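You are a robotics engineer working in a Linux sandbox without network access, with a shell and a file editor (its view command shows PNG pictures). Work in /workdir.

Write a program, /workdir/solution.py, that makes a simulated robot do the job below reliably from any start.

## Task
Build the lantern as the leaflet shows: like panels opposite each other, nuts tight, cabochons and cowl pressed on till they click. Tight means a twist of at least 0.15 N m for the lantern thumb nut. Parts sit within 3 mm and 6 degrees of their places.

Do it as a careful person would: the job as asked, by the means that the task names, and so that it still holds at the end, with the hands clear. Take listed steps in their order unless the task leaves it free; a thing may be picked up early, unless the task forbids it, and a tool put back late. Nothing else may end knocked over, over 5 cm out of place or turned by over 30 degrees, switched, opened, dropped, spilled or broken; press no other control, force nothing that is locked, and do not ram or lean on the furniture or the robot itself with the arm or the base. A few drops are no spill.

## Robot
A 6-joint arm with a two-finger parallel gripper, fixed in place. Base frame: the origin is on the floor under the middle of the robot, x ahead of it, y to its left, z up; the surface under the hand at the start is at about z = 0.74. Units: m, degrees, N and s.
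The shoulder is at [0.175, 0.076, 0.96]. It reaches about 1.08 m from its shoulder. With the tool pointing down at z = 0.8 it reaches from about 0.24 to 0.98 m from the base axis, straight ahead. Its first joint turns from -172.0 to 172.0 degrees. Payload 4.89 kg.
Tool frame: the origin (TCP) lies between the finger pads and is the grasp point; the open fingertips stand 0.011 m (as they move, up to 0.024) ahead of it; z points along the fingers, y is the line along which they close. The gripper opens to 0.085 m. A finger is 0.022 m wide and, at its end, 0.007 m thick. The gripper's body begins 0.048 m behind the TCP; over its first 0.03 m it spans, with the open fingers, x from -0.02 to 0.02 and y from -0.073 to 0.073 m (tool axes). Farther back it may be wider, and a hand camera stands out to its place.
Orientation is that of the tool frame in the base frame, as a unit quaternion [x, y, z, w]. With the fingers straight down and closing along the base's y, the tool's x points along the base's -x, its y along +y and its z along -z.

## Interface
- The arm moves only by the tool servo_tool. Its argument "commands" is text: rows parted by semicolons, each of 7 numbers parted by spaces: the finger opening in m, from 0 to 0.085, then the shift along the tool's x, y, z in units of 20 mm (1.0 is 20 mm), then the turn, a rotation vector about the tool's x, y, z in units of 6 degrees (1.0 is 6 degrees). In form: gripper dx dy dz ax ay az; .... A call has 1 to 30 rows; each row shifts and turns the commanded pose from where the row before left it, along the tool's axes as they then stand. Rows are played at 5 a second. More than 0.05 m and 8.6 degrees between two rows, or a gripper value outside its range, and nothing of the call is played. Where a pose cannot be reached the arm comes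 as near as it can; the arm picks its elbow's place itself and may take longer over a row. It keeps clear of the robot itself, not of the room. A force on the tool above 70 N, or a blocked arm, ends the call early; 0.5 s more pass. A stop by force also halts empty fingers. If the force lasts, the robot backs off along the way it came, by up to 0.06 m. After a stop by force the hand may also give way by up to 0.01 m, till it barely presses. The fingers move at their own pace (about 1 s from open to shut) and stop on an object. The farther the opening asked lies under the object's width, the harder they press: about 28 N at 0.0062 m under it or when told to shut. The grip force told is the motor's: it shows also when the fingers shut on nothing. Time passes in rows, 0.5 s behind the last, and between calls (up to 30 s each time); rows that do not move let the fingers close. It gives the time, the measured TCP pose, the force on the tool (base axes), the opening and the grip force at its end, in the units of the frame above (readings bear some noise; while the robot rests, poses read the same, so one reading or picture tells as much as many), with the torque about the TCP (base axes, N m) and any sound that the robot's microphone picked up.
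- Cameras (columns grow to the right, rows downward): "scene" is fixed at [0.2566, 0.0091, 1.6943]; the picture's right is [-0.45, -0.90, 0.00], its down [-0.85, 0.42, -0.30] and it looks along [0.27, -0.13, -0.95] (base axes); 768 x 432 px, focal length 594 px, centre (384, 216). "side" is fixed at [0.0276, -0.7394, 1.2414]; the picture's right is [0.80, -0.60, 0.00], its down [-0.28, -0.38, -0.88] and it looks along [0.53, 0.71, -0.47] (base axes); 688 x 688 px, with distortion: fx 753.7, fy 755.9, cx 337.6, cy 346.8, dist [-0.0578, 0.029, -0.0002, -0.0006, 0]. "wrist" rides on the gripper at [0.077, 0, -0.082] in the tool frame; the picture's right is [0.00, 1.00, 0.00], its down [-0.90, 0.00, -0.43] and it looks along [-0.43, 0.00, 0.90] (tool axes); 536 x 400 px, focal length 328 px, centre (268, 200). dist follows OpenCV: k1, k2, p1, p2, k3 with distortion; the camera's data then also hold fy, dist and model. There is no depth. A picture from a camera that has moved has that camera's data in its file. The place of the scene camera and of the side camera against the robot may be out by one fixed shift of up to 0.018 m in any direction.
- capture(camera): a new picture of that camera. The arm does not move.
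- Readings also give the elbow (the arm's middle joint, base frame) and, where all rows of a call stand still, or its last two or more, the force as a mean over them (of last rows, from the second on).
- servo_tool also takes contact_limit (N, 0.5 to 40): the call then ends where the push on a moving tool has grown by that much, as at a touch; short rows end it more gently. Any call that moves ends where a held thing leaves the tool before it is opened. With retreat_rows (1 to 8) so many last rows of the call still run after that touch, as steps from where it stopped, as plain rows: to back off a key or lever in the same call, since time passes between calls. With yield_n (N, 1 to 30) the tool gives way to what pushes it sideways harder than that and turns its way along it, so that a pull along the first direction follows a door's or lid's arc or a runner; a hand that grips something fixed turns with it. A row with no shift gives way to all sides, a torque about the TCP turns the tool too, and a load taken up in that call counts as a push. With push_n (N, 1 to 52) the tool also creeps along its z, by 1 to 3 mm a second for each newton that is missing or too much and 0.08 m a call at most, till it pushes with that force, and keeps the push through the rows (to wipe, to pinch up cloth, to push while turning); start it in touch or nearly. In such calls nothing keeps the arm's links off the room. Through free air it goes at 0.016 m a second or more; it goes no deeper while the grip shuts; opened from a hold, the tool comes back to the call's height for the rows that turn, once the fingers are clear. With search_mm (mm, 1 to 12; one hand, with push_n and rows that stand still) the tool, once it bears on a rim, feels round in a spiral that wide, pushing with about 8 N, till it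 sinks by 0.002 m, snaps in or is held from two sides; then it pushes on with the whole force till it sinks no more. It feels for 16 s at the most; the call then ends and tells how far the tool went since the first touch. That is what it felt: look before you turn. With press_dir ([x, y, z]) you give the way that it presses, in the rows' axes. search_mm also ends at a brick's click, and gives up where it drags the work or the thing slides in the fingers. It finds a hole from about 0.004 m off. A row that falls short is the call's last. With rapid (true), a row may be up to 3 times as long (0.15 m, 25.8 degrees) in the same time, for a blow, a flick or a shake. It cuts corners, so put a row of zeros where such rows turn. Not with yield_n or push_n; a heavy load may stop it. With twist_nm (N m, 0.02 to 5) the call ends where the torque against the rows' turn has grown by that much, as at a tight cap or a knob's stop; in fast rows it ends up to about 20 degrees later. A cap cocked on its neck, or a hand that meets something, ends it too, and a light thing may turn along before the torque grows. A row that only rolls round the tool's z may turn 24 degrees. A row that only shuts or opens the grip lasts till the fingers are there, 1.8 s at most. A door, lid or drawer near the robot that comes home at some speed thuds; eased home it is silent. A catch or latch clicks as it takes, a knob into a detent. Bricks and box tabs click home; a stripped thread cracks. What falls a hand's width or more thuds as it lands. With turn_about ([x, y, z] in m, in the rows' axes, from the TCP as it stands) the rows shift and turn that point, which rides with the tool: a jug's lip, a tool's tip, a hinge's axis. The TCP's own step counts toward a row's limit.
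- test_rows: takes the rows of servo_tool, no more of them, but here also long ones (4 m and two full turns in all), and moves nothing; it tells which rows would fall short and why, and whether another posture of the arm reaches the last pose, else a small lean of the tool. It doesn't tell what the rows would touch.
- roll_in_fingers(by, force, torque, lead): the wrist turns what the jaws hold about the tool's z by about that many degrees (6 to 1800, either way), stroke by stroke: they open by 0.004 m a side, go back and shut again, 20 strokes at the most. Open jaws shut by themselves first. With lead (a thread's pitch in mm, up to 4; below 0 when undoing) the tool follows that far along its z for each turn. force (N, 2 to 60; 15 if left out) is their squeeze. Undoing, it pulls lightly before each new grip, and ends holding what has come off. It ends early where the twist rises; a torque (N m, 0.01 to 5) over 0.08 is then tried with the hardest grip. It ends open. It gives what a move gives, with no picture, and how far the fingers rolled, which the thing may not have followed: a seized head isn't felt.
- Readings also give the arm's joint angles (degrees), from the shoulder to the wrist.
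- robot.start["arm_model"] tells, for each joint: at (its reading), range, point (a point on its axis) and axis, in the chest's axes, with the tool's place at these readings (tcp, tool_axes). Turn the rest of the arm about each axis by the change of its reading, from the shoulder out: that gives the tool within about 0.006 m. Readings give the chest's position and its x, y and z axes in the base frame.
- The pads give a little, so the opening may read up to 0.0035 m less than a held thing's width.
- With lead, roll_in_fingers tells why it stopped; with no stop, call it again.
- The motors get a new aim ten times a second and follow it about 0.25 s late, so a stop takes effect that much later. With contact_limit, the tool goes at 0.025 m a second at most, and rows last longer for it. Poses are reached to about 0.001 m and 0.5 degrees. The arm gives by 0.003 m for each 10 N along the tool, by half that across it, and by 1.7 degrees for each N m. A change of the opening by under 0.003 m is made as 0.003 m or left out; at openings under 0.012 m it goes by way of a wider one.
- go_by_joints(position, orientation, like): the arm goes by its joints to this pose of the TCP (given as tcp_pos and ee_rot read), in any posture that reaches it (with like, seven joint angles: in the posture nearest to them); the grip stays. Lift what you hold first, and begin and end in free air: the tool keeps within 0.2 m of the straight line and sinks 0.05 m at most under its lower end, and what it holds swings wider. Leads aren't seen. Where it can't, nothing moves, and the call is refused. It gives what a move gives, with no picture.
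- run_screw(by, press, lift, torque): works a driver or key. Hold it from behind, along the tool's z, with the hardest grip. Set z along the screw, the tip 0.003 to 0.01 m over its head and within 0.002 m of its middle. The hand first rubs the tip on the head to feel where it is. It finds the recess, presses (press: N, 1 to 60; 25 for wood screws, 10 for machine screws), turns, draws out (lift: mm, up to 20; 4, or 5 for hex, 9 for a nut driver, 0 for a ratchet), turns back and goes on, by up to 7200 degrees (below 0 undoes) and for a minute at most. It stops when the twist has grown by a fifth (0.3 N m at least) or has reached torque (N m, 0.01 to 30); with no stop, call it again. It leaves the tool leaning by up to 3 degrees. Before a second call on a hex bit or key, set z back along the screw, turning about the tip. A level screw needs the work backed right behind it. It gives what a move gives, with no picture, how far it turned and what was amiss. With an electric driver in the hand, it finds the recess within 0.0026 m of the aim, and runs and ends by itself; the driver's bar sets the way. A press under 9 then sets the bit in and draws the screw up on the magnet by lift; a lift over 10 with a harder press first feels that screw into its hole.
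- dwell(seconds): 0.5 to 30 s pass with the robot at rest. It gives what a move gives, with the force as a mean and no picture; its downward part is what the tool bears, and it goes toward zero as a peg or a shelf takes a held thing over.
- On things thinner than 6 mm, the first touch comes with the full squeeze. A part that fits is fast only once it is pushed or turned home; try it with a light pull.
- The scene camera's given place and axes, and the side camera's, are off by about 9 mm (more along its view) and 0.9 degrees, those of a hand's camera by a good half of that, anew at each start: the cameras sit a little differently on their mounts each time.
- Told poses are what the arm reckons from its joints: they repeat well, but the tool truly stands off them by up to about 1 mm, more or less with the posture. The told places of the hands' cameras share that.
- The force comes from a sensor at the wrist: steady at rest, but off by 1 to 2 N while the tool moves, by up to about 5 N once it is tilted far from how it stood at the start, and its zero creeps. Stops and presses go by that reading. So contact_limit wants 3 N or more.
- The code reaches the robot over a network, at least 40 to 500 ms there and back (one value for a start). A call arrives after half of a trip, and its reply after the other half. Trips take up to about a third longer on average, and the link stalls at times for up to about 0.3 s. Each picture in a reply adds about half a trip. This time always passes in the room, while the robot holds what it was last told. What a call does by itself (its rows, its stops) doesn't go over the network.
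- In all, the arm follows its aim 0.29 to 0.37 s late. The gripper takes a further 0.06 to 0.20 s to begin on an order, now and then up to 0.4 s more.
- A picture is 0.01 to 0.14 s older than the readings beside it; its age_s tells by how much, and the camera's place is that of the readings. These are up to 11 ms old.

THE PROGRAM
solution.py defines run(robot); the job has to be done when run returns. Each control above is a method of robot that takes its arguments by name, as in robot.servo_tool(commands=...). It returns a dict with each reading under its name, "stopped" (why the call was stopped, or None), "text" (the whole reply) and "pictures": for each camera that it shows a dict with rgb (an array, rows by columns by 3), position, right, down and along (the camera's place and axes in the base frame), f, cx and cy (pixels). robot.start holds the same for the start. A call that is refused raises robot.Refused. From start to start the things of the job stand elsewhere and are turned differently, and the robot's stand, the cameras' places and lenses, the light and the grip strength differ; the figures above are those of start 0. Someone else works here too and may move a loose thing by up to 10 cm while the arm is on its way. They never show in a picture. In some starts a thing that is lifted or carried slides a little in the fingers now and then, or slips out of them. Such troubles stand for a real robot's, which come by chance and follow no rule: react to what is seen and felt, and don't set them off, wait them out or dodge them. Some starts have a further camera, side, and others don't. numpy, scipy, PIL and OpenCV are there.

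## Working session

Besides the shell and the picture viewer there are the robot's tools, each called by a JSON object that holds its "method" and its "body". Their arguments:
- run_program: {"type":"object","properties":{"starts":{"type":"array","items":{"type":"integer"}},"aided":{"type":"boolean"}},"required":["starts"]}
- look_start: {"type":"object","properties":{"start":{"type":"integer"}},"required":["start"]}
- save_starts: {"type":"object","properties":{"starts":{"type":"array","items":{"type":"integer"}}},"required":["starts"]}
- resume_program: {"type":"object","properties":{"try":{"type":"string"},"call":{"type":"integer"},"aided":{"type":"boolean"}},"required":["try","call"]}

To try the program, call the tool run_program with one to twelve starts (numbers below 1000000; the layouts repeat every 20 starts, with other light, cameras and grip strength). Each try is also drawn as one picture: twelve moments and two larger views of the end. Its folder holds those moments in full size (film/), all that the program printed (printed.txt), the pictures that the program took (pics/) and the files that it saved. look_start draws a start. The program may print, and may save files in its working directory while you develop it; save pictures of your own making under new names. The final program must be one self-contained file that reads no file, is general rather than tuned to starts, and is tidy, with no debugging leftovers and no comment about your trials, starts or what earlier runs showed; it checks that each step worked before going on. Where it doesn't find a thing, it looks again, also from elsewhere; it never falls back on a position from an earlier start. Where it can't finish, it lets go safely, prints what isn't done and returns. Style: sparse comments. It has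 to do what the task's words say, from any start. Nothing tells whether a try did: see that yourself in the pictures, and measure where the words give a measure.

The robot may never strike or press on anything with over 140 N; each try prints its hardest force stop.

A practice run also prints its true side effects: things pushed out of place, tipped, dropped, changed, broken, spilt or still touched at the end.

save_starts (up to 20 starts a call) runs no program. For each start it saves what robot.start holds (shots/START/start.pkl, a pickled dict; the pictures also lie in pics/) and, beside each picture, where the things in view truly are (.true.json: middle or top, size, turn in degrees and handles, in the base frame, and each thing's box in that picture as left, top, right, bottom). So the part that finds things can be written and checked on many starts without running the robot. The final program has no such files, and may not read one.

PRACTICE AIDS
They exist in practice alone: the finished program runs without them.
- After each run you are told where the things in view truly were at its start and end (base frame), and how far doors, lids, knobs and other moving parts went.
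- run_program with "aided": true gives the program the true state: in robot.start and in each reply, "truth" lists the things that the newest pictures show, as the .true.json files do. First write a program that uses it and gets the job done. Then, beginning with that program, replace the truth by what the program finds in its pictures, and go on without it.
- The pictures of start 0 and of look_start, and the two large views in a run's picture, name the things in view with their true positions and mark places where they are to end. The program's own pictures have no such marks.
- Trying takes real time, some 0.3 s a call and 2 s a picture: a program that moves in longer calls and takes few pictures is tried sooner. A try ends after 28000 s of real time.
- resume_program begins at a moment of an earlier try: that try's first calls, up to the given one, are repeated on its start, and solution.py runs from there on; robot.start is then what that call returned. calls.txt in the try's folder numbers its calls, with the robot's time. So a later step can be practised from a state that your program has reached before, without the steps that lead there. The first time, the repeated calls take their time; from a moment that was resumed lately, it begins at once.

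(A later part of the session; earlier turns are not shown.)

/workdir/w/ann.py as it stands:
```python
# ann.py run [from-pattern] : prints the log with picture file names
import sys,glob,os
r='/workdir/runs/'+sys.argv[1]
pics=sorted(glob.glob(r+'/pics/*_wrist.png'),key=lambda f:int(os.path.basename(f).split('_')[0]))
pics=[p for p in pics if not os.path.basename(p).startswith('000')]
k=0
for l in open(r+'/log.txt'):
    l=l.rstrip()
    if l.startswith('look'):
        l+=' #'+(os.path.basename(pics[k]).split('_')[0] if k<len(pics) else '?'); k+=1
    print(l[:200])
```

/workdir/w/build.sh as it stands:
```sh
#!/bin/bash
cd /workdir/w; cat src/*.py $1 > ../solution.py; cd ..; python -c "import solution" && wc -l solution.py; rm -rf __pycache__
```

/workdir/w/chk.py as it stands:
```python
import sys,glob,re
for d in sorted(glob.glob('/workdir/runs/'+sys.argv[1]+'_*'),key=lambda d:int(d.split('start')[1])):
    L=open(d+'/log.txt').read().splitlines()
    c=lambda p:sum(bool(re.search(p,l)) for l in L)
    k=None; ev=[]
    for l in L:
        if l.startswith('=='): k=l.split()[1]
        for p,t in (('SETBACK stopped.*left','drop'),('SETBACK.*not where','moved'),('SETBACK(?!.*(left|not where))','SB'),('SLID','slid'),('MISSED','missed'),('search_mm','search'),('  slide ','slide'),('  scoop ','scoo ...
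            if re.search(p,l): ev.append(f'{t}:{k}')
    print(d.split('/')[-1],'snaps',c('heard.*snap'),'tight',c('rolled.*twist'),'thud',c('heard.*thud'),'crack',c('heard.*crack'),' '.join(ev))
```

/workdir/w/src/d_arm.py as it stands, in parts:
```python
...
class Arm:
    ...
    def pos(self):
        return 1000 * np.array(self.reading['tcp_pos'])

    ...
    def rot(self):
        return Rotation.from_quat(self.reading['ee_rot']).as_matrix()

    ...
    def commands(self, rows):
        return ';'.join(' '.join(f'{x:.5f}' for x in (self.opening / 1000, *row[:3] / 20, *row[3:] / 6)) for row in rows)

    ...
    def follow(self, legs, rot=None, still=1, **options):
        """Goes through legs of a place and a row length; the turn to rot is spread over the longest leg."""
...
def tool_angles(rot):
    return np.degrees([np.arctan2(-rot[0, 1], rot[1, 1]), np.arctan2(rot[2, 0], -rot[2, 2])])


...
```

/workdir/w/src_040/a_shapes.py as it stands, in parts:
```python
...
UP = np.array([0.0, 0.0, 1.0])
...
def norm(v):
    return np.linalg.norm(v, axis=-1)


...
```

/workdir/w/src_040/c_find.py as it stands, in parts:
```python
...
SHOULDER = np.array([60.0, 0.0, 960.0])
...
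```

{"method": "run_program", "body": {"starts": [61,62,63,64,65,66,67,68,69,77,78,79]}}

```text
start 61: the program ran to its end; ended at 1809 s after 606 calls; force stops 0; side effects: none; picture: runs/052_start61/film.png
truly, at the start (base frame, m): lantern base middle [0.586, -0.227, 0.796], turned 65.0 degrees; grooved post middle [0.66, 0.095, 0.788], turned -95.0 degrees; grooved post middle [0.655, 0.041, 0.788], turned -95.0 degrees; grooved post middle [0.65, -0.013, 0.788], turned -95.0 degrees; grooved post middle [0.645, -0.067, 0.788], turned -95.0 degrees; brass lantern panel middle [0.508, 0.084, 0.785], turned -95.0 degrees; brass lantern panel middle [0.568, -0.036, 0.785], turned -95.0 degrees; copper lantern panel middle [0.498, -0.03, 0.785], turned -95.0 degrees; copper lantern panel middle [0.578, 0.078, 0.785], turned -95.0 degrees; candle cup middle [0.598, -0.534, 0.754], turned -88.0 degrees; tea light middle [0.676, -0.531, 0.762], turned -88.0 degrees; lantern roof middle [0.639, -0.406, 0.765], turned -88.0 degrees; lantern thumb nut middle [0.528, -0.362, 0.761], turned -88.0 degrees; resin cabochon middle [0.499, -0.457, 0.762], turned -176.0 degrees; lantern thumb nut middle [0.53, -0.416, 0.761], turned -88.0 degrees; resin cabochon middle [0.471, -0.403, 0.762], turned -29.0 degrees
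truly, at the end (base frame, m): lantern base middle [0.585, -0.226, 0.796], turned 65.0 degrees; grooved post middle [0.646, -0.205, 0.794], turned -115.0 degrees; grooved post middle [0.607, -0.286, 0.794], turned -116.0 degrees; grooved post middle [0.526, -0.248, 0.794], turned -114.0 degrees; grooved post middle [0.564, -0.166, 0.794], turned -115.0 degrees; brass lantern panel middle [0.567, -0.266, 0.795], turned -25.0 degrees; brass lantern panel middle [0.605, -0.186, 0.795], turned -25.0 degrees; copper lantern panel middle [0.545, -0.208, 0.795], turned -115.0 degrees; copper lantern panel middle [0.627, -0.245, 0.795], turned -115.0 degrees; candle cup middle [0.586, -0.227, 0.776], turned -83.0 degrees; tea light middle [0.586, -0.226, 0.786], turned -83.0 degrees; lantern roof middle [0.586, -0.226, 0.849], turned -115.0 degrees; lantern thumb nut middle [0.564, -0.167, 0.847], turned -126.0 degrees; resin cabochon middle [0.546, -0.208, 0.848], turned -171.0 degrees; lantern thumb nut middle [0.607, -0.286, 0.847], turned -130.0 degrees; resin cabochon middle [0.605, -0.186, 0.848], turned 66.0 degrees
Setback: stopped in row 6: the held thing left the tool; the commanded pose is now the measured one
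Setback: the thumb nut did not go in
Setback: the thumb nut did not go in
Setback: stopped in row 9: the held thing left the tool; the commanded pose is now the measured one
The lantern is built.

start 62: the program ran to its end; ended at 1256 s after 420 calls; force stops 0; side effects: none; picture: runs/052_start62/film.png
truly, at the start (base frame, m): lantern base middle [0.548, -0.101, 0.796], turned 177.0 degrees; grooved post middle [0.606, 0.196, 0.788], turned -90.0 degrees; grooved post middle [0.606, 0.142, 0.788], turned -90.0 degrees; grooved post middle [0.606, 0.088, 0.788], turned -90.0 degrees; grooved post middle [0.606, 0.034, 0.788], turned -90.0 degrees; brass lantern panel middle [0.456, 0.172, 0.785], turned -90.0 degrees; brass lantern panel middle [0.526, 0.058, 0.785], turned -90.0 degrees; copper lantern panel middle [0.456, 0.058, 0.785], turned -90.0 degrees; copper lantern panel middle [0.526, 0.172, 0.785], turned -90.0 degrees; candle cup middle [0.542, -0.438, 0.754], turned -90.0 degrees; tea light middle [0.612, -0.464, 0.762], turned -25.0 degrees; lantern roof middle [0.588, -0.312, 0.765], turned -90.0 degrees; lantern thumb nut middle [0.473, -0.206, 0.747], turned 40.0 degrees; resin cabochon middle [0.412, -0.315, 0.762], turned -90.0 degrees; lantern thumb nut middle [0.478, -0.318, 0.761], turned -90.0 degrees; resin cabochon middle [0.412, -0.362, 0.762], turned -90.0 degrees
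truly, at the end (base frame, m): lantern base middle [0.547, -0.101, 0.796], turned 177.0 degrees; grooved post middle [0.595, -0.058, 0.794], turned -94.0 degrees; grooved post middle [0.59, -0.148, 0.794], turned -92.0 degrees; grooved post middle [0.5, -0.144, 0.794], turned -92.0 degrees; grooved post middle [0.505, -0.053, 0.794], turned -93.0 degrees; brass lantern panel middle [0.545, -0.146, 0.795], turned -3.0 degrees; brass lantern panel middle [0.55, -0.056, 0.795], turned -3.0 degrees; copper lantern panel middle [0.502, -0.099, 0.795], turned -93.0 degrees; copper lantern panel middle [0.592, -0.103, 0.795], turned -93.0 degrees; candle cup middle [0.548, -0.101, 0.776], turned -93.0 degrees; tea light middle [0.548, -0.101, 0.786], turned -28.0 degrees; lantern roof middle [0.548, -0.101, 0.849], turned -93.0 degrees; lantern thumb nut middle [0.38, -0.17, 0.751], turned 180.0 degrees; resin cabochon middle [0.412, -0.315, 0.762], turned -90.0 degrees; lantern thumb nut middle [0.59, -0.148, 0.847], turned -128.0 degrees; resin cabochon middle [0.412, -0.362, 0.762], turned -90.0 degrees
Setback: stopped in row 5: the arm was blocked (arm near the robot's body); the commanded pose is now the measured one
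Setback: the arm did not get there
Setback: the arm did not get there
Setback: the arm did not get there
Setback: the arm did not get there
Setback: the arm did not get there
Setback: the arm did not get there
Setback: the arm did not get there
Setback: the arm did not get there
Setback: the arm did not get there
Setback: the arm did not get there
Setback: the arm did not get there
Stopped: the thumb nut could not be fitted
Stopped: the arm did not get there
Not fitted: thumb nut, cabochon, cabochon, cabochon, cabochon, cowl

start 63: the program ran to its end; ended at 1577 s after 562 calls; force stops 0; side effects: none; picture: runs/052_start63/film.png
truly, at the start (base frame, m): lantern base middle [0.624, -0.242, 0.796], turned 88.0 degrees; grooved post middle [0.714, 0.079, 0.788], turned -95.0 degrees; grooved post middle [0.709, 0.026, 0.788], turned -95.0 degrees; grooved post middle [0.704, -0.028, 0.788], turned -95.0 degrees; grooved post middle [0.699, -0.082, 0.788], turned -95.0 degrees; brass lantern panel middle [0.562, 0.069, 0.785], turned -95.0 degrees; brass lantern panel middle [0.621, -0.051, 0.785], turned -95.0 degrees; copper lantern panel middle [0.552, -0.044, 0.785], turned -95.0 degrees; copper lantern panel middle [0.632, 0.063, 0.785], turned -95.0 degrees; candle cup middle [0.637, -0.554, 0.754], turned -91.0 degrees; tea light middle [0.715, -0.555, 0.762], turned -91.0 degrees; lantern roof middle [0.686, -0.429, 0.765], turned -91.0 degrees; lantern thumb nut middle [0.587, -0.368, 0.761], turned 33.0 degrees; resin cabochon middle [0.505, -0.461, 0.762], turned -9.0 degrees; lantern thumb nut middle [0.6, -0.443, 0.761], turned -178.0 degrees; resin cabochon middle [0.558, -0.447, 0.762], turned -126.0 degrees
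truly, at the end (base frame, m): lantern base middle [0.625, -0.242, 0.796], turned 89.0 degrees; grooved post middle [0.669, -0.288, 0.794], turned -91.0 degrees; grooved post middle [0.579, -0.286, 0.794], turned -92.0 degrees; grooved post middle [0.581, -0.196, 0.794], turned -91.0 degrees; grooved post middle [0.671, -0.199, 0.794], turned -91.0 degrees; brass lantern panel middle [0.581, -0.241, 0.795], turned -92.0 degrees; brass lantern panel middle [0.67, -0.244, 0.795], turned -91.0 degrees; copper lantern panel middle [0.627, -0.197, 0.795], turned 178.0 degrees; copper lantern panel middle [0.625, -0.288, 0.795], turned 179.0 degrees; candle cup middle [0.625, -0.243, 0.776], turned -93.0 degrees; tea light middle [0.626, -0.242, 0.786], turned -93.0 degrees; lantern roof middle [0.626, -0.242, 0.849], turned -92.0 degrees; lantern thumb nut middle [0.671, -0.198, 0.847], turned 0.0 degrees; resin cabochon middle [0.627, -0.198, 0.848], turned 79.0 degrees; lantern thumb nut middle [0.581, -0.196, 0.847], turned 146.0 degrees; resin cabochon middle [0.669, -0.243, 0.848], turned -127.0 degrees
Setback: the thumb nut is not where it was
Setback: the thumb nut did not go in
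Setback: the thumb nut did not go in
The lantern is built.

start 64: the program ran to its end; ended at 1508 s after 500 calls; force stops 0; side effects: none; picture: runs/052_start64/film.png
truly, at the start (base frame, m): lantern base middle [0.463, -0.089, 0.796], turned 25.0 degrees; grooved post middle [0.577, 0.237, 0.788], turned -91.0 degrees; grooved post middle [0.576, 0.183, 0.788], turned -91.0 degrees; grooved post middle [0.575, 0.129, 0.788], turned -91.0 degrees; grooved post middle [0.574, 0.075, 0.788], turned -91.0 degrees; brass lantern panel middle [0.427, 0.216, 0.785], turned -91.0 degrees; brass lantern panel middle [0.495, 0.1, 0.785], turned -91.0 degrees; copper lantern panel middle [0.425, 0.102, 0.785], turned -91.0 degrees; copper lantern panel middle [0.497, 0.214, 0.785], turned -91.0 degrees; candle cup middle [0.492, -0.388, 0.754], turned -90.0 degrees; tea light middle [0.571, -0.361, 0.762], turned 151.0 degrees; lantern roof middle [0.538, -0.262, 0.765], turned -90.0 degrees; lantern thumb nut middle [0.428, -0.214, 0.761], turned -90.0 degrees; resin cabochon middle [0.362, -0.265, 0.762], turned -90.0 degrees; lantern thumb nut middle [0.428, -0.268, 0.761], turned -90.0 degrees; resin cabochon middle [0.362, -0.312, 0.762], turned -90.0 degrees
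truly, at the end (base frame, m): lantern base middle [0.463, -0.088, 0.796], turned 25.0 degrees; grooved post middle [0.523, -0.109, 0.794], turned -65.0 degrees; grooved post middle [0.441, -0.148, 0.794], turned -64.0 degrees; grooved post middle [0.403, -0.066, 0.794], turned -64.0 degrees; grooved post middle [0.484, -0.027, 0.794], turned -65.0 degrees; brass lantern panel middle [0.423, -0.107, 0.795], turned -64.0 degrees; brass lantern panel middle [0.503, -0.068, 0.795], turned -64.0 degrees; copper lantern panel middle [0.444, -0.047, 0.795], turned -154.0 degrees; copper lantern panel middle [0.482, -0.128, 0.795], turned -155.0 degrees; candle cup middle [0.463, -0.088, 0.776], turned -94.0 degrees; tea light middle [0.462, -0.088, 0.786], turned 147.0 degrees; lantern roof middle [0.463, -0.087, 0.849], turned -65.0 degrees; lantern thumb nut middle [0.484, -0.028, 0.847], turned -145.0 degrees; resin cabochon middle [0.503, -0.068, 0.848], turned -95.0 degrees; lantern thumb nut middle [0.403, -0.066, 0.847], turned -145.0 degrees; resin cabochon middle [0.444, -0.047, 0.848], turned 175.0 degrees
Setback: stopped in row 7: the held thing left the tool; the commanded pose is now the measured one
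The lantern is built.

start 65: the program ran to its end; ended at 1559 s after 496 calls; force stops 0; side effects: none; picture: runs/052_start65/film.png
truly, at the start (base frame, m): lantern base middle [0.525, -0.105, 0.796], turned -74.0 degrees; grooved post middle [0.606, 0.196, 0.788], turned -90.0 degrees; grooved post middle [0.606, 0.142, 0.788], turned -90.0 degrees; grooved post middle [0.606, 0.088, 0.788], turned -90.0 degrees; grooved post middle [0.606, 0.034, 0.788], turned -90.0 degrees; brass lantern panel middle [0.456, 0.172, 0.785], turned -90.0 degrees; brass lantern panel middle [0.526, 0.058, 0.785], turned -90.0 degrees; copper lantern panel middle [0.456, 0.058, 0.785], turned -90.0 degrees; copper lantern panel middle [0.526, 0.172, 0.785], turned -90.0 degrees; candle cup middle [0.542, -0.438, 0.754], turned -90.0 degrees; tea light middle [0.62, -0.438, 0.762], turned -90.0 degrees; lantern roof middle [0.588, -0.312, 0.765], turned -90.0 degrees; lantern thumb nut middle [0.478, -0.264, 0.761], turned -90.0 degrees; resin cabochon middle [0.412, -0.315, 0.762], turned -90.0 degrees; lantern thumb nut middle [0.497, -0.362, 0.761], turned 1.0 degrees; resin cabochon middle [0.412, -0.362, 0.762], turned -90.0 degrees
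truly, at the end (base frame, m): lantern base middle [0.524, -0.104, 0.796], turned -74.0 degrees; grooved post middle [0.58, -0.134, 0.794], turned -75.0 degrees; grooved post middle [0.493, -0.159, 0.794], turned -72.0 degrees; grooved post middle [0.469, -0.073, 0.794], turned -74.0 degrees; grooved post middle [0.556, -0.048, 0.794], turned -74.0 degrees; brass lantern panel middle [0.481, -0.116, 0.795], turned -74.0 degrees; brass lantern panel middle [0.568, -0.091, 0.795], turned -74.0 degrees; copper lantern panel middle [0.513, -0.06, 0.795], turned -164.0 degrees; copper lantern panel middle [0.537, -0.146, 0.795], turned -164.0 degrees; candle cup middle [0.525, -0.104, 0.776], turned -89.0 degrees; tea light middle [0.526, -0.104, 0.786], turned -88.0 degrees; lantern roof middle [0.525, -0.104, 0.849], turned -74.0 degrees; lantern thumb nut middle [0.494, -0.16, 0.847], turned -131.0 degrees; resin cabochon middle [0.568, -0.092, 0.848], turned -88.0 degrees; lantern thumb nut middle [0.469, -0.073, 0.847], turned -29.0 degrees; resin cabochon middle [0.513, -0.062, 0.848], turned -179.0 degrees
Setback: the thumb nut is not where it was
The lantern is built.

start 66: the program ran to its end; ended at 1476 s after 467 calls; force stops 0; side effects: none; picture: runs/052_start66/film.png
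truly, at the start (base frame, m): lantern base middle [0.657, -0.122, 0.796], turned 119.0 degrees; grooved post middle [0.689, 0.183, 0.788], turned -94.0 degrees; grooved post middle [0.686, 0.129, 0.788], turned -94.0 degrees; grooved post middle [0.682, 0.075, 0.788], turned -94.0 degrees; grooved post middle [0.679, 0.021, 0.788], turned -94.0 degrees; brass lantern panel middle [0.538, 0.168, 0.785], turned -94.0 degrees; brass lantern panel middle [0.601, 0.05, 0.785], turned -94.0 degrees; copper lantern panel middle [0.531, 0.054, 0.785], turned -94.0 degrees; copper lantern panel middle [0.608, 0.164, 0.785], turned -94.0 degrees; candle cup middle [0.642, -0.438, 0.754], turned -90.0 degrees; tea light middle [0.72, -0.438, 0.762], turned -90.0 degrees; lantern roof middle [0.688, -0.312, 0.765], turned -90.0 degrees; lantern thumb nut middle [0.578, -0.264, 0.761], turned -90.0 degrees; resin cabochon middle [0.512, -0.315, 0.762], turned -90.0 degrees; lantern thumb nut middle [0.52, -0.466, 0.761], turned 175.0 degrees; resin cabochon middle [0.512, -0.362, 0.762], turned -90.0 degrees
truly, at the end (base frame, m): lantern base middle [0.657, -0.122, 0.796], turned 119.0 degrees; grooved post middle [0.718, -0.139, 0.794], turned -61.0 degrees; grooved post middle [0.639, -0.183, 0.794], turned -61.0 degrees; grooved post middle [0.596, -0.104, 0.794], turned -61.0 degrees; grooved post middle [0.674, -0.06, 0.794], turned -61.0 degrees; brass lantern panel middle [0.618, -0.143, 0.795], turned -61.0 degrees; brass lantern panel middle [0.696, -0.099, 0.795], turned -61.0 degrees; copper lantern panel middle [0.636, -0.082, 0.795], turned -151.0 degrees; copper lantern panel middle [0.68, -0.161, 0.795], turned -151.0 degrees; candle cup middle [0.657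, -0.122, 0.776], turned -91.0 degrees; tea light middle [0.657, -0.122, 0.786], turned -91.0 degrees; lantern roof middle [0.657, -0.122, 0.849], turned -61.0 degrees; lantern thumb nut middle [0.674, -0.06, 0.847], turned -114.0 degrees; resin cabochon middle [0.695, -0.1, 0.848], turned -91.0 degrees; lantern thumb nut middle [0.718, -0.139, 0.847], turned 91.0 degrees; resin cabochon middle [0.618, -0.143, 0.848], turned -91.0 degrees
The lantern is built.

start 67: the program ran to its end; ended at 1642 s after 517 calls; force stops 0; side effects: none; picture: runs/052_start67/film.png
truly, at the start (base frame, m): lantern base middle [0.667, -0.206, 0.796], turned -176.0 degrees; grooved post middle [0.737, 0.087, 0.788], turned -99.0 degrees; grooved post middle [0.728, 0.033, 0.788], turned -99.0 degrees; grooved post middle [0.719, -0.02, 0.788], turned -99.0 degrees; grooved post middle [0.71, -0.073, 0.788], turned -99.0 degrees; brass lantern panel middle [0.585, 0.087, 0.785], turned -99.0 degrees; brass lantern panel middle [0.635, -0.037, 0.785], turned -99.0 degrees; copper lantern panel middle [0.566, -0.025, 0.785], turned -99.0 degrees; copper lantern panel middle [0.654, 0.076, 0.785], turned -99.0 degrees; candle cup middle [0.692, -0.538, 0.754], turned -90.0 degrees; tea light middle [0.774, -0.569, 0.762], turned -35.0 degrees; lantern roof middle [0.738, -0.392, 0.765], turned 109.0 degrees; lantern thumb nut middle [0.628, -0.364, 0.761], turned -90.0 degrees; resin cabochon middle [0.562, -0.415, 0.762], turned -90.0 degrees; lantern thumb nut middle [0.633, -0.406, 0.761], turned 46.0 degrees; resin cabochon middle [0.562, -0.462, 0.762], turned -90.0 degrees
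truly, at the end (base frame, m): lantern base middle [0.667, -0.206, 0.796], turned -176.0 degrees; grooved post middle [0.716, -0.248, 0.794], turned -86.0 degrees; grooved post middle [0.625, -0.255, 0.794], turned -85.0 degrees; grooved post middle [0.619, -0.164, 0.794], turned -86.0 degrees; grooved post middle [0.709, -0.158, 0.794], turned -86.0 degrees; brass lantern panel middle [0.622, -0.209, 0.795], turned -86.0 degrees; brass lantern panel middle [0.713, -0.202, 0.795], turned -86.0 degrees; copper lantern panel middle [0.664, -0.161, 0.795], turned -176.0 degrees; copper lantern panel middle [0.671, -0.251, 0.795], turned -176.0 degrees; candle cup middle [0.667, -0.206, 0.776], turned -86.0 degrees; tea light middle [0.667, -0.207, 0.786], turned -30.0 degrees; lantern roof middle [0.668, -0.206, 0.849], turned 94.0 degrees; lantern thumb nut middle [0.708, -0.158, 0.847], turned -128.0 degrees; resin cabochon middle [0.711, -0.203, 0.848], turned -87.0 degrees; lantern thumb nut middle [0.619, -0.165, 0.847], turned 13.0 degrees; resin cabochon middle [0.624, -0.209, 0.848], turned -86.0 degrees
The lantern is built.

start 68: the program ran to its end; ended at 1797 s after 535 calls; force stops 0; side effects: none; picture: runs/052_start68/film.png
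truly, at the start (base frame, m): lantern base middle [0.704, -0.262, 0.796], turned -119.0 degrees; grooved post middle [0.745, 0.04, 0.788], turned -96.0 degrees; grooved post middle [0.739, -0.014, 0.788], turned -96.0 degrees; grooved post middle [0.733, -0.067, 0.788], turned -96.0 degrees; grooved post middle [0.727, -0.121, 0.788], turned -96.0 degrees; brass lantern panel middle [0.593, 0.033, 0.785], turned -96.0 degrees; brass lantern panel middle [0.65, -0.088, 0.785], turned -96.0 degrees; copper lantern panel middle [0.58, -0.081, 0.785], turned -96.0 degrees; copper lantern panel middle [0.663, 0.025, 0.785], turned -96.0 degrees; candle cup middle [0.691, -0.586, 0.754], turned -89.0 degrees; tea light middle [0.769, -0.585, 0.762], turned -89.0 degrees; lantern roof middle [0.735, -0.46, 0.765], turned -89.0 degrees; lantern thumb nut middle [0.624, -0.413, 0.761], turned -89.0 degrees; resin cabochon middle [0.583, -0.484, 0.762], turned -11.0 degrees; lantern thumb nut middle [0.625, -0.467, 0.761], turned -89.0 degrees; resin cabochon middle [0.572, -0.526, 0.762], turned 71.0 degrees
truly, at the end (base frame, m): lantern base middle [0.704, -0.262, 0.796], turned -119.0 degrees; grooved post middle [0.766, -0.245, 0.794], turned -120.0 degrees; grooved post middle [0.722, -0.323, 0.794], turned -119.0 degrees; grooved post middle [0.643, -0.28, 0.794], turned -119.0 degrees; grooved post middle [0.687, -0.201, 0.794], turned -119.0 degrees; brass lantern panel middle [0.683, -0.301, 0.795], turned -29.0 degrees; brass lantern panel middle [0.727, -0.223, 0.795], turned -29.0 degrees; copper lantern panel middle [0.665, -0.241, 0.795], turned -119.0 degrees; copper lantern panel middle [0.743, -0.284, 0.795], turned -119.0 degrees; candle cup middle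 [0.705, -0.262, 0.776], turned -88.0 degrees; tea light middle [0.704, -0.262, 0.786], turned -117.0 degrees; lantern roof middle [0.705, -0.263, 0.849], turned -119.0 degrees; lantern thumb nut middle [0.687, -0.201, 0.847], turned -128.0 degrees; resin cabochon middle [0.726, -0.224, 0.848], turned 78.0 degrees; lantern thumb nut middle [0.643, -0.28, 0.847], turned -129.0 degrees; resin cabochon middle [0.666, -0.241, 0.848], turned 73.0 degrees
Setback: stopped in row 7: the held thing left the tool; the commanded pose is now the measured one
The lantern is built.

start 69: the program ran to its end; ended at 1489 s after 496 calls; force stops 0; side effects: none; picture: runs/052_start69/film.png
truly, at the start (base frame, m): lantern base middle [0.543, -0.076, 0.796], turned -111.0 degrees; grooved post middle [0.579, 0.243, 0.788], turned -97.0 degrees; grooved post middle [0.572, 0.19, 0.788], turned -97.0 degrees; grooved post middle [0.565, 0.136, 0.788], turned -97.0 degrees; grooved post middle [0.559, 0.082, 0.788], turned -97.0 degrees; brass lantern panel middle [0.427, 0.238, 0.785], turned -97.0 degrees; brass lantern panel middle [0.483, 0.116, 0.785], turned -97.0 degrees; copper lantern panel middle [0.413, 0.125, 0.785], turned -97.0 degrees; copper lantern panel middle [0.497, 0.229, 0.785], turned -97.0 degrees; candle cup middle [0.542, -0.383, 0.754], turned -87.0 degrees; tea light middle [0.61, -0.364, 0.762], turned -32.0 degrees; lantern roof middle [0.582, -0.255, 0.765], turned -87.0 degrees; lantern thumb nut middle [0.472, -0.197, 0.761], turned -151.0 degrees; resin cabochon middle [0.441, -0.336, 0.762], turned 81.0 degrees; lantern thumb nut middle [0.473, -0.266, 0.761], turned -87.0 degrees; resin cabochon middle [0.409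, -0.313, 0.762], turned -87.0 degrees
truly, at the end (base frame, m): lantern base middle [0.543, -0.075, 0.796], turned -111.0 degrees; grooved post middle [0.601, -0.049, 0.794], turned -111.0 degrees; grooved post middle [0.569, -0.134, 0.794], turned -111.0 degrees; grooved post middle [0.485, -0.102, 0.794], turned -111.0 degrees; grooved post middle [0.518, -0.017, 0.794], turned -111.0 degrees; brass lantern panel middle [0.527, -0.118, 0.795], turned -21.0 degrees; brass lantern panel middle [0.56, -0.033, 0.795], turned -21.0 degrees; copper lantern panel middle [0.501, -0.059, 0.795], turned -111.0 degrees; copper lantern panel middle [0.585, -0.092, 0.795], turned -111.0 degrees; candle cup middle [0.543, -0.075, 0.776], turned -93.0 degrees; tea light middle [0.543, -0.075, 0.786], turned -38.0 degrees; lantern roof middle [0.543, -0.076, 0.849], turned -111.0 degrees; lantern thumb nut middle [0.517, -0.017, 0.847], turned -166.0 degrees; resin cabochon middle [0.502, -0.06, 0.848], turned 60.0 degrees; lantern thumb nut middle [0.485, -0.101, 0.847], turned -125.0 degrees; resin cabochon middle [0.559, -0.034, 0.848], turned -4.0 degrees
Setback: stopped in row 4: the held thing left the tool; the commanded pose is now the measured one
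The lantern is built.

start 77: the program ran to its end; ended at 1574 s after 530 calls; force stops 0; side effects: none; picture: runs/052_start77/film.png
truly, at the start (base frame, m): lantern base middle [0.62, -0.154, 0.796], turned 175.0 degrees; grooved post middle [0.645, 0.188, 0.788], turned -90.0 degrees; grooved post middle [0.645, 0.134, 0.788], turned -90.0 degrees; grooved post middle [0.645, 0.08, 0.788], turned -90.0 degrees; grooved post middle [0.646, 0.026, 0.788], turned -90.0 degrees; brass lantern panel middle [0.495, 0.164, 0.785], turned -90.0 degrees; brass lantern panel middle [0.566, 0.05, 0.785], turned -90.0 degrees; copper lantern panel middle [0.496, 0.05, 0.785], turned -90.0 degrees; copper lantern panel middle [0.565, 0.164, 0.785], turned -90.0 degrees; candle cup middle [0.592, -0.438, 0.754], turned -90.0 degrees; tea light middle [0.67, -0.438, 0.762], turned -90.0 degrees; lantern roof middle [0.638, -0.312, 0.765], turned -90.0 degrees; lantern thumb nut middle [0.544, -0.259, 0.761], turned -90.0 degrees; resin cabochon middle [0.462, -0.315, 0.762], turned -90.0 degrees; lantern thumb nut middle [0.528, -0.318, 0.761], turned -90.0 degrees; resin cabochon middle [0.462, -0.362, 0.762], turned -90.0 degrees
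truly, at the end (base frame, m): lantern base middle [0.62, -0.154, 0.796], turned 175.0 degrees; grooved post middle [0.669, -0.113, 0.794], turned -95.0 degrees; grooved post middle [0.661, -0.202, 0.794], turned -95.0 degrees; grooved post middle [0.571, -0.195, 0.794], turned -95.0 degrees; grooved post middle [0.58, -0.105, 0.794], turned -95.0 degrees; brass lantern panel middle [0.617, -0.198, 0.795], turned -5.0 degrees; brass lantern panel middle [0.625, -0.109, 0.795], turned -5.0 degrees; copper lantern panel middle [0.576, -0.15, 0.795], turned -94.0 degrees; copper lantern panel middle [0.665, -0.157, 0.795], turned -94.0 degrees; candle cup middle [0.621, -0.153, 0.776], turned -95.0 degrees; tea light middle [0.621, -0.153, 0.786], turned -95.0 degrees; lantern roof middle [0.62, -0.154, 0.849], turned -95.0 degrees; lantern thumb nut middle [0.579, -0.105, 0.847], turned -155.0 degrees; resin cabochon middle [0.624, -0.11, 0.848], turned -16.0 degrees; lantern thumb nut middle [0.571, -0.194, 0.847], turned -133.0 degrees; resin cabochon middle [0.576, -0.15, 0.848], turned -95.0 degrees
Setback: stopped in row 7: the held thing left the tool; the commanded pose is now the measured one
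Setback: stopped in row 4: the held thing left the tool; the commanded pose is now the measured one
Setback: the cabochon is not where it was
The lantern is built.

start 78: the program ran to its end; ended at 1523 s after 898 calls; force stops 0; side effects: none; picture: runs/052_start78/film.png
truly, at the start (base frame, m): lantern base middle [0.531, -0.166, 0.796], turned 53.0 degrees; grooved post middle [0.593, 0.144, 0.788], turned -88.0 degrees; grooved post middle [0.595, 0.09, 0.788], turned -88.0 degrees; grooved post middle [0.596, 0.036, 0.788], turned -88.0 degrees; grooved post middle [0.597, -0.018, 0.788], turned -88.0 degrees; brass lantern panel middle [0.444, 0.116, 0.785], turned -88.0 degrees; brass lantern panel middle [0.517, 0.004, 0.785], turned -88.0 degrees; copper lantern panel middle [0.447, 0.002, 0.785], turned -88.0 degrees; copper lantern panel middle [0.514, 0.118, 0.785], turned -88.0 degrees; candle cup middle [0.536, -0.48, 0.754], turned -93.0 degrees; tea light middle [0.614, -0.484, 0.762], turned -93.0 degrees; lantern roof middle [0.588, -0.356, 0.765], turned -93.0 degrees; lantern thumb nut middle [0.481, -0.303, 0.761], turned -93.0 degrees; resin cabochon middle [0.42, -0.359, 0.762], turned -4.0 degrees; lantern thumb nut middle [0.478, -0.356, 0.761], turned -93.0 degrees; resin cabochon middle [0.445, -0.398, 0.762], turned 51.0 degrees
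truly, at the end (base frame, m): lantern base middle [0.531, -0.166, 0.796], turned 53.0 degrees; grooved post middle [0.594, -0.158, 0.794], turned -128.0 degrees; grooved post middle [0.539, -0.229, 0.794], turned -127.0 degrees; grooved post middle [0.468, -0.175, 0.794], turned -127.0 degrees; grooved post middle [0.522, -0.103, 0.794], turned -127.0 degrees; brass lantern panel middle [0.558, -0.131, 0.795], turned -37.0 degrees; brass lantern panel middle [0.451, 0.144, 0.759], turned 179.0 degrees; copper lantern panel middle [0.494, -0.139, 0.795], turned -127.0 degrees; copper lantern panel middle [0.566, -0.193, 0.795], turned -127.0 degrees; candle cup middle [0.531, -0.166, 0.776], turned -101.0 degrees; tea light middle [0.531, -0.166, 0.786], turned -98.0 degrees; lantern roof middle [0.588, -0.356, 0.765], turned -93.0 degrees; lantern thumb nut middle [0.481, -0.303, 0.761], turned -93.0 degrees; resin cabochon middle [0.42, -0.359, 0.762], turned -4.0 degrees; lantern thumb nut middle [0.478, -0.356, 0.761], turned -93.0 degrees; resin cabochon middle [0.445, -0.398, 0.762], turned 51.0 degrees
Setback: the tea light is not where it was
Setback: stopped in row 7: the held thing left the tool; the commanded pose is now the measured one
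Setback: the panel did not come between the fingers
Setback: the panel did not come between the fingers
Setback: the panel did not come between the fingers
Setback: the panel did not come between the fingers
Setback: the panel did not come between the fingers
Setback: there is no edge to slide the panel to
Setback: there is no edge to slide the panel to
Setback: there is no edge to slide the panel to
Setback: there is no edge to slide the panel to
Setback: there is no edge to slide the panel to
Setback: there is no edge to slide the panel to
Setback: there is no edge to slide the panel to
Stopped: the panel could not be fitted
Not fitted: panel, roof, thumb nut, thumb nut, thumb nut, thumb nut, cabochon, cabochon, cabochon, cabochon, cowl

start 79: the program ran to its end; ended at 1484 s after 504 calls; force stops 0; side effects: none; picture: runs/052_start79/film.png
truly, at the start (base frame, m): lantern base middle [0.512, -0.159, 0.796], turned -19.0 degrees; grooved post middle [0.608, 0.134, 0.788], turned -96.0 degrees; grooved post middle [0.602, 0.08, 0.788], turned -96.0 degrees; grooved post middle [0.596, 0.027, 0.788], turned -96.0 degrees; grooved post middle [0.59, -0.027, 0.788], turned -96.0 degrees; brass lantern panel middle [0.456, 0.127, 0.785], turned -96.0 degrees; brass lantern panel middle [0.513, 0.006, 0.785], turned -96.0 degrees; copper lantern panel middle [0.444, 0.013, 0.785], turned -96.0 degrees; copper lantern panel middle [0.526, 0.119, 0.785], turned -96.0 degrees; candle cup middle [0.538, -0.481, 0.754], turned -91.0 degrees; tea light middle [0.603, -0.483, 0.762], turned -79.0 degrees; lantern roof middle [0.587, -0.356, 0.765], turned -91.0 degrees; lantern thumb nut middle [0.478, -0.306, 0.761], turned -91.0 degrees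; resin cabochon middle [0.401, -0.343, 0.762], turned 151.0 degrees; lantern thumb nut middle [0.46, -0.355, 0.761], turned 84.0 degrees; resin cabochon middle [0.41, -0.403, 0.762], turned -91.0 degrees
truly, at the end (base frame, m): lantern base middle [0.512, -0.159, 0.796], turned -18.0 degrees; grooved post middle [0.57, -0.13, 0.794], turned -108.0 degrees; grooved post middle [0.541, -0.216, 0.794], turned -109.0 degrees; grooved post middle [0.456, -0.188, 0.794], turned -109.0 degrees; grooved post middle [0.484, -0.103, 0.794], turned -108.0 degrees; brass lantern panel middle [0.499, -0.202, 0.795], turned -18.0 degrees; brass lantern panel middle [0.527, -0.117, 0.795], turned -18.0 degrees; copper lantern panel middle [0.469, -0.146, 0.795], turned -108.0 degrees; copper lantern panel middle [0.556, -0.174, 0.795], turned -108.0 degrees; candle cup middle [0.513, -0.159, 0.776], turned -94.0 degrees; tea light middle [0.513, -0.159, 0.786], turned -82.0 degrees; lantern roof middle [0.513, -0.159, 0.849], turned -108.0 degrees; lantern thumb nut middle [0.484, -0.102, 0.847], turned -109.0 degrees; resin cabochon middle [0.527, -0.118, 0.848], turned -122.0 degrees; lantern thumb nut middle [0.455, -0.188, 0.847], turned 48.0 degrees; resin cabochon middle [0.499, -0.201, 0.848], turned -5.0 degrees
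The lantern is built.
```

```bash
cd /workdir/w; python chk.py 052; for d in ../runs/052_*; do echo "$(basename $d) grip $(grep '  held' $d/log.txt | awk '{print $NF}' | sort -n | tail -1) $(grep 'pulled up' $d/log.txt | awk '{printf "%s ", $3}') $(tail -1 $d/printed.txt)"; done
```

```text
052_start61 snaps 5 tight 4 thud 2 crack 0 drop:post slid:nut search:nut push8:nut push8:nut SB:nut search:nut push8:nut push8:nut SB:nut setdown:nut missed:nut drop:cabochon
052_start62 snaps 0 tight 3 thud 0 crack 0 search:cup search:nut setdown:nut SB:nut missed:nut missed:nut SB:nut missed:nut missed:nut SB:nut missed:nut missed:nut SB:nut missed:nut missed:nut SB:nut missed:nut missed:nut SB:nut missed:nut missed:nut SB:nut missed:nut missed:nut SB:nut missed:nut missed:nut SB:nut missed:nut missed:nut SB:nut missed:nut missed:nut SB:nut missed:nut missed:nut SB:nut EXC:nut missed:nut missed:nut EXC:nut
052_start63 snaps 5 tight 4 thud 0 crack 0 slid:light moved:nut slid:nut search:nut push8:nut push8:nut SB:nut push8:nut push8:nut push8:nut SB:nut setdown:nut
052_start64 snaps 5 tight 4 thud 1 crack 0 search:nut drop:cabochon
052_start65 snaps 5 tight 4 thud 0 crack 0 slid:light slid:post moved:nut search:nut search:nut slid:cowl
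052_start66 snaps 5 tight 4 thud 0 crack 0 slid:cabochon search:cabochon slid:cowl
052_start67 snaps 5 tight 4 thud 0 crack 0 setdown:light search:nut search:nut
052_start68 snaps 5 tight 4 thud 1 crack 0 setdown:light search:nut search:nut search:cabochon drop:cabochon
052_start69 snaps 5 tight 4 thud 0 crack 0 search:nut search:nut drop:nut
052_start77 snaps 5 tight 4 thud 1 crack 0 drop:cabochon drop:cabochon moved:cabochon
052_start78 snaps 0 tight 0 thud 1 crack 0 moved:light drop:panel slide:panel slide:panel scoop:panel SB:panel slide:panel scoop:panel SB:panel slide:panel scoop:panel SB:panel slide:panel scoop:panel SB:panel slide:panel scoop:panel SB:panel SB:panel SB:panel SB:panel SB:panel SB:panel SB:panel SB:panel EXC:panel
052_start79 snaps 5 tight 4 thud 0 crack 0 search:nut search:nut search:nut
052_start61 grip 29.1 0.31 0.33 0.26 0.32  The lantern is built.
052_start62 grip 44.3 0.31 0.34 0.37  Not fitted: thumb nut, cabochon, cabochon, cabochon, cabochon, cowl
052_start63 grip 28.4 0.32 0.32 0.37 0.33  The lantern is built.
052_start64 grip 31.7 0.34 0.31 0.32 0.4  The lantern is built.
052_start65 grip 45.3 0.42 0.35 0.38 0.33  The lantern is built.
052_start66 grip 39.2 0.31 0.33 0.35 0.35  The lantern is built.
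052_start67 grip 31.4 0.44 0.35 0.32 0.34  The lantern is built.
052_start68 grip 34.3 0.31 0.44 0.31 0.31  The lantern is built.
052_start69 grip 31.3 0.33 0.32 0.31 0.4  The lantern is built.
052_start77 grip 44.5 0.41 0.34 0.4 0.37  The lantern is built.
052_start78 grip 21.2  Not fitted: panel, roof, thumb nut, thumb nut, thumb nut, thumb nut, cabochon, cabochon, cabochon, cabochon, cowl
052_start79 grip 39.2 0.37 0.34 0.35 0.33  The lantern is built.
```

```bash
cd /workdir/w; export OMP_NUM_THREADS=1 OPENBLAS_NUM_THREADS=1; python ann.py 052_start62 | grep -v twist | awk '/== nut/{n++} n>=4' | cut -c1-170 | head -50; echo ------; python ann.py 052_start78 | sed -n '/SETBACK stopped/,$p' | grep -v '^#[0-9]* *look\|^look' | cut -c1-190 | head -70
```

```text
== nut 1158.2
look 85.1 #407
look 85.1 #409
look 85.1 #412
  way up 0.08
  close look [ 472.17 -206.3   746.23] 180.0 [-0.  0. -1.] 0.74
  turning 180 0.0 -18 66 [0.  0.  0.5] 24
  at grasp [-0.26  0.1   0.1 ] [ -0.1  -18.06] 32
  set down [ 383.52 -165.5   753.96] [90. 66.] [-0.47 -0.47  1.29] 24.0
SETBACK stopped in row 5: the arm was blocked (arm near the robot's body); the commanded pose is now the measured one 1207.6 [ 383.8 -152.8  859.2] 85.1
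  MISSED [  0.    -0.05 -20.38] [-2.6 -2.1  0.3]
  MISSED [  0.1   -0.05 -20.38] [-2.7 -2.2  0.5]
SETBACK the arm did not get there 1214.5 [ 383.7 -152.9  876.9] 85.1
  MISSED [  0.1    0.07 -19.58] [-2.4 -2.2  0.1]
  MISSED [  0.1    0.07 -19.58] [-2.3 -2.3 -0.1]
SETBACK the arm did not get there 1221.2 [ 383.9 -152.7  878.9] 85.1
  MISSED [  0.1    0.07 -18.48] [-2.5 -2.5  0.1]
  MISSED [  0.1    0.07 -18.48] [-2.4 -2.1  0.3]
SETBACK the arm did not get there 1224.7 [ 383.9 -152.7  878.9] 85.1
  MISSED [  0.1    0.07 -18.48] [-2.6 -2.2 -0.1]
  MISSED [  0.1    0.07 -18.48] [-2.4 -2.1  0.5]
SETBACK the arm did not get there 1228.2 [ 383.9 -152.7  878.9] 85.1
  MISSED [  0.1    0.07 -18.48] [-2.6 -2.4  0.1]
  MISSED [  0.1    0.07 -18.48] [-2.5 -2.4  0. ]
SETBACK the arm did not get there 1231.6 [ 383.9 -152.7  878.9] 85.1
  MISSED [  0.1    0.07 -18.48] [-2.4 -2.3  0.1]
  MISSED [  0.1    0.07 -18.48] [-2.3 -2.   0.2]
SETBACK the arm did not get there 1235.1 [ 383.9 -152.7  878.9] 85.1
  MISSED [  0.1    0.07 -18.48] [-2.5 -2.   0.2]
  MISSED [  0.1    0.07 -18.48] [-2.7 -2.2 -0.1]
SETBACK the arm did not get there 1238.6 [ 383.9 -152.7  878.9] 85.1
  MISSED [  0.1    0.07 -18.48] [-2.4 -2.2  0.4]
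  MISSED [  0.1    0.07 -18.48] [-2.4 -2.3 -0.1]
SETBACK the arm did not get there 1242.1 [ 383.9 -152.7  878.9] 85.1
  MISSED [  0.1    0.07 -18.48] [-2.5 -2.2  0.2]
  MISSED [  0.1    0.07 -18.48] [-2.5 -2.1 -0.2]
SETBACK the arm did not get there 1245.8 [ 383.9 -152.7  878.9] 85.1
  MISSED [  0.1    0.07 -18.48] [-2.2 -2.2  0.2]
  MISSED [  0.1    0.07 -18.48] [-2.4 -2.4  0. ]
SETBACK the arm did not get there 1249.3 [ 383.9 -152.7  878.9] 85.1
  MISSED [  0.1    0.07 -18.48] [-2.3 -2.1  0. ]
  MISSED [  0.1    0.07 -18.48] [-2.3 -2.   0.2]
SETBACK the arm did not get there 1252.8 [ 383.9 -152.7  878.9] 85.1
Traceback (most recent call last):
  File "solution.py", line 1995, in run
    stage()
    ~~~~~^^
  File "solution.py", line 1980, in build
    self.fit()
    ~~~~~~~~^^
------
SETBACK stopped in row 7: the held thing left the tool; the commanded pose is now the measured one 317.3 [517.6   3.7 965. ] 0.0
  found panel [520.37   3.73 758.68] 90 0.84 True
  confirm panel [446.07 115.08 743.75] [0.4  0.49 0.05] 2.5 1.4 0.64
  at grasp [-0.05 -0.18  0.26] [-88.54  -0.16] 20
  held [ 0.25  0.   81.55] 1.1 14.6
  lantern [ 531.14 -167.01  753.79] 52.67 [-0.    0.26] 0.04 0.75
  over [  0.18  -0.32 107.66] [-37.33   0.  ]
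  lowered 0.3 [ 0.39 -0.16] [0.1 0.3 1.1] stopped in row 6: the force on the tool changed by
  lantern [ 530.67 -166.93  753.79] 52.77 [-0.47  0.08] 0.1 0.72
  in place 0.0 0.28 0.28
  lantern [ 530.86 -166.96  753.79] 52.72 [ 0.19 -0.03] -0.05 0.67
  in place 0.5 0.63 0.62
== panel 406.5
  confirm panel [448.38   1.77 743.77] [0.08 1.09 0.17] 2.2 1.7 0.62
  at grasp [-0.49  0.04  0.14] [-88.22   0.32] 20
  held [ 0.33  0.   81.63] 1.1 14.6
  lantern [ 530.68 -167.12  753.79] 52.66 [-0.18 -0.16] -0.06 0.72
  over [ -0.7   -0.51 108.48] [-127.34    0.  ]
  lowered -0.1 [-0.25  0.65] [-0.1  0.5  1.2] stopped in row 7: the force on the tool changed by
  lantern [ 530.59 -167.03  753.79] 52.6 [-0.1   0.09] -0.06 0.71
  in place 1.5 0.68 0.68
== panel 446.5
  confirm panel [515.83 117.14 743.59] [0.22 0.94 0.05] 2.4 1.6 0.53
  at grasp [-0.12 -0.04 -0.38] [-88.38  -0.24] 20
  held [ 0.2   0.   80.91] 1.1 14.2
  lantern [ 530.43 -166.97  753.79] 52.54 [-0.16  0.07] -0.07 0.74
  over [ -0.03  -0.   108.3 ] [-127.46    0.  ]
  lowered -0.1 [0.28 0.2 ] [-0.6  1.4  5.5]
  lantern [ 530.25 -166.97  753.79] 52.49 [-0.18 -0.  ] -0.05 0.71
  in place -1.0 0.7 0.67
== panel 484.3
  close look [561.42   4.75 759.04] 89.07 [ 0.   -1.    0.02] 0.82
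  plan tray 757.79 True 10 [561.42   4.75   1.27] [547.3  163.03 -88.59] [0. 0. 0. 0. 0. 0. 0. 0. 0. 0. 0. 0.]
  slide 22 22 44 (array([561.41846751,   4.75207012, 779.87288723]), array([45.,  0.]))
  pushed 6 {} [-14.32 158.37  -0.11] [-2.3  0.9  5.7]
  close look [542.71 159.42 759.29] 89.85 [ 0.01 -1.    0.  ] 0.84
  plan tray 757.79 True 8 [542.71 159.42 -80.07] [515.31 162.25 -88.59] [0. 0. 0. 0. 0.]
  slide 5 5 44 (array([542.70681631, 159.41992348, 779.87288723]), array([-0.,  0.]))
  pushed 6 {} [-26.59   2.54  -0.21] [ 0.  -0.8  7.4]
  close look [517.16 161.93 759.  ] 89.34 [-0.01  1.    0.01] 0.85
  scoop [515.81 184.5  792.13] 27 1.72 84 62.34
  scooped None 3.0 [-0.4 -1.2  2.8] [ 0.49 -0.8   0.97]
SETBACK the panel did not come between the fingers 649.3 [514.8 212.8 807.3] 84.0
  found panel [515.66 184.58 758.39] 90 0.83 True
  close look [517.59 142.88 759.02] 89.73 [ 0. -1.  0.] 0.85
  plan tray 757.79 True 7 [517.59 142.88  92.54] [547.3  163.03  91.41] [0. 0. 0. 0. 0. 0.]
  slide 6 6 44 (array([517.59052469, 142.88061675, 779.87288723]), array([-0.,  0.]))
  pushed 6 {} [30.51 20.72 -0.41] [-1.   2.3  4.9]
  close look [546.35 163.47 759.17] 89.9 [ 0.01 -1.    0.  ] 0.84
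  scoop [545.11 186.37 792.07] 27 0.68 84 62.91
  scooped None 3.0 [-0.8 -1.4  3.1] [-0.61 -0.77 -0.07]
SETBACK the panel did not come between the fingers 796.1 [543.6 214.5 806.4] 84.0
  found panel [545.33 104.4  758.6 ] 90 0.8 True
  close look [545.5  145.84 758.88] 89.64 [ 0.01 -1.    0.01] 0.83
  plan tray 757.79 True 5 [545.5  145.84 -90.11] [483.32 161.46 -88.59] [0. 0. 0. 0. 0. 0. 0. 0. 0. 0.]
  slide 10 10 44 (array([545.50069134, 145.83986759, 779.87288723]), array([-0.,  0.]))
  pushed 6 {} [-62.3  15.7  -0.3] [-0.4 -0.1  5. ]
  close look [483.57 161.48 758.97] 89.4 [-0.    1.    0.01] 0.86
  scoop [483.   184.12 792.07] 27 0.67 84 62.4
  scooped None 3.0 [-0.7 -1.7  2.6] [ 0.6  -1.02  0.63]
SETBACK the panel did not come between the fingers 938.0 [482.7 212.  806.9] 84.7
  found panel [483.78 100.51 759.01] 90 0.83 True
  close look [483.7  141.91 758.96] 89.83 [0. 1. 0.] 0.84
  plan tray 757.79 True 3 [483.7  141.91 -89.5 ] [579.29 163.82 -88.59] [0. 0. 0. 0. 0. 0. 0. 0. 0. 0. 0. 0.]
  slide 14 14 44 (array([483.70271033, 141.90571751, 779.87288723]), array([-0.,  0.]))
  pushed 6 {} [95.57 21.97 -0.31] [-1.8 -0.4  7.2]
  close look [577.88 164.11 759.03] 89.86 [ 0.01 -1.    0.  ] 0.87
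  scoop [577.18 187.02 791.94] 27 -0.36 84 62.87
  scooped None 3.0 [-0.6 -1.7  2.2] [ 0.02 -0.22  1.16]
SETBACK the panel did not come between the fingers 1076.3 [576.6 215.8 806.8] 84.0
```

View /workdir/runs/052_start62/film.png

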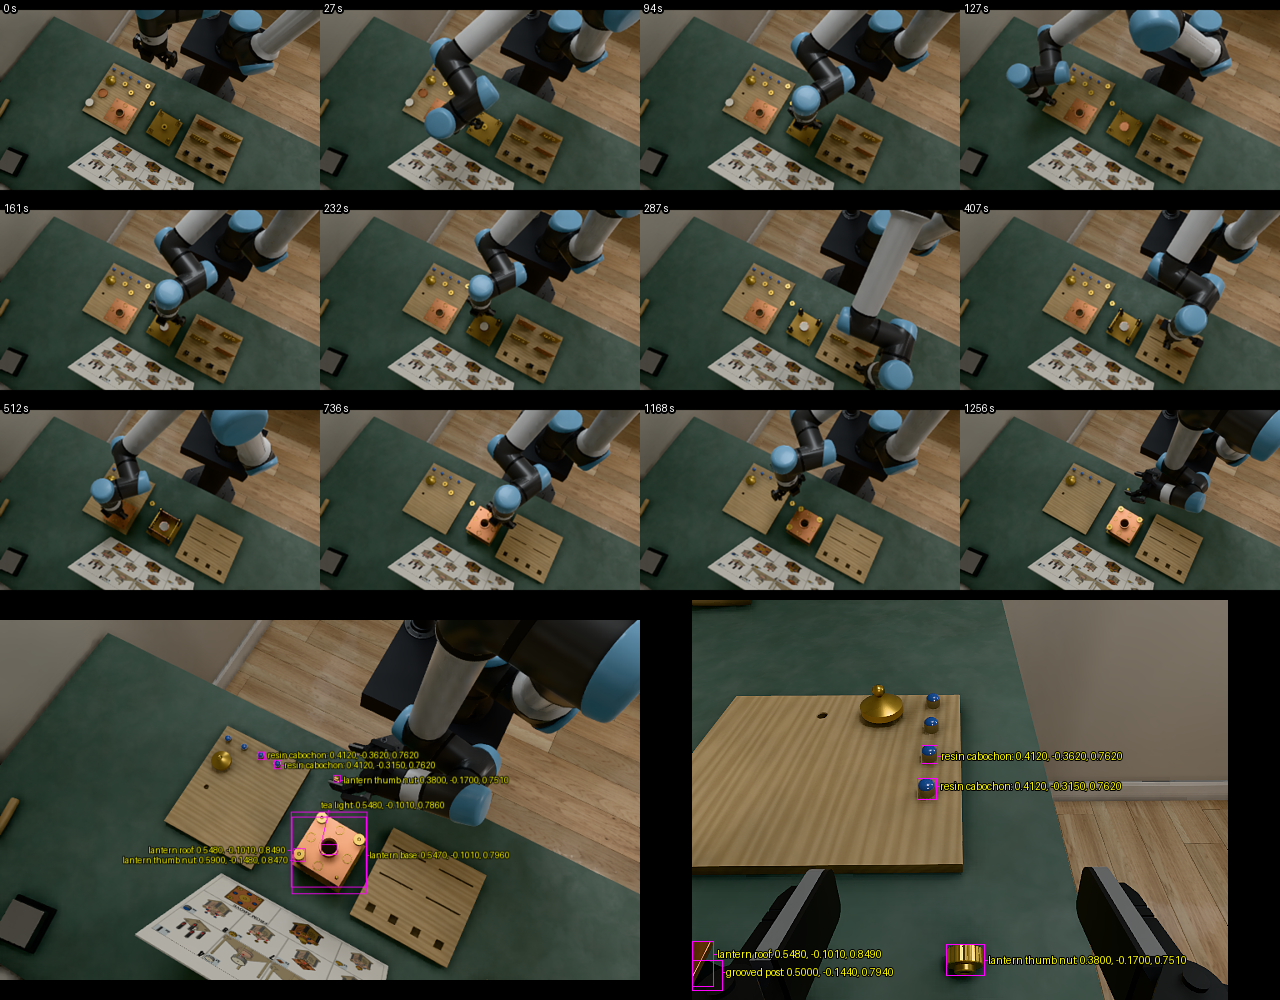

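```bash
cd /workdir/w; export OMP_NUM_THREADS=1 OPENBLAS_NUM_THREADS=1; sed -n '/1196\|119[0-9]\.\|120[0-9]\./p' ../runs/052_start62/calls.txt; sed -n '/ 6[34][0-9]\./p' ../runs/052_start78/calls.txt; cat > e13.py <<'EOF'
arm.opening = arm.width
print(arm.pos, arm.reading['joint angles'], arm.reading['elbow'], tool_angles(arm.rot))
def links(pos, rot):
    centre = pos - 242 * rot[:, 2]
    out = (centre - SHOULDER)[:2]
    bearing = np.arctan2(out[1], out[0]) - np.arcsin(134 / max(140, norm(out)))
    side = np.array([-np.sin(bearing), np.cos(bearing), 0])
    back = np.cross(side, rot[:, 2]); back /= norm(back)
    L = centre + np.array([(0, 0), (100, 0), (100, -65), (100, -130)]) @ [back, side]
    return L.round(), norm(L - SHOULDER).round()
for dz in (0, 50, 100, 130, 150, 200):
    print(dz, links(arm.pos + dz * UP, arm.rot)[1], robot.test_rows(commands=arm.commands([np.r_[(dz * UP) @ arm.rot, 0, 0, 0]]))['text'][:200])
for k in range(8):
    r = arm.follow([(arm.aim + 20 * UP, 10)])
    print(arm.pos.round(), arm.reading['joint angles'], r, links(arm.pos, arm.rot)[1])
EOF
python mkx.py 052_start62 14 e13.py && ./build.sh x_res.py
```

```text
374 1190.9 s servo_tool
375 1193.6 s servo_tool
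376 1200.5 s servo_tool
377 1202.6 s servo_tool
378 1204.1 s servo_tool
379 1206.0 s servo_tool
380 1207.6 s servo_tool
381 1208.9 s servo_tool
346 631.4 s servo_tool
347 633.9 s servo_tool
348 639.6 s servo_tool
349 642.8 s servo_tool
350 645.1 s servo_tool
351 647.3 s servo_tool
352 649.3 s servo_tool
2033 solution.py
```

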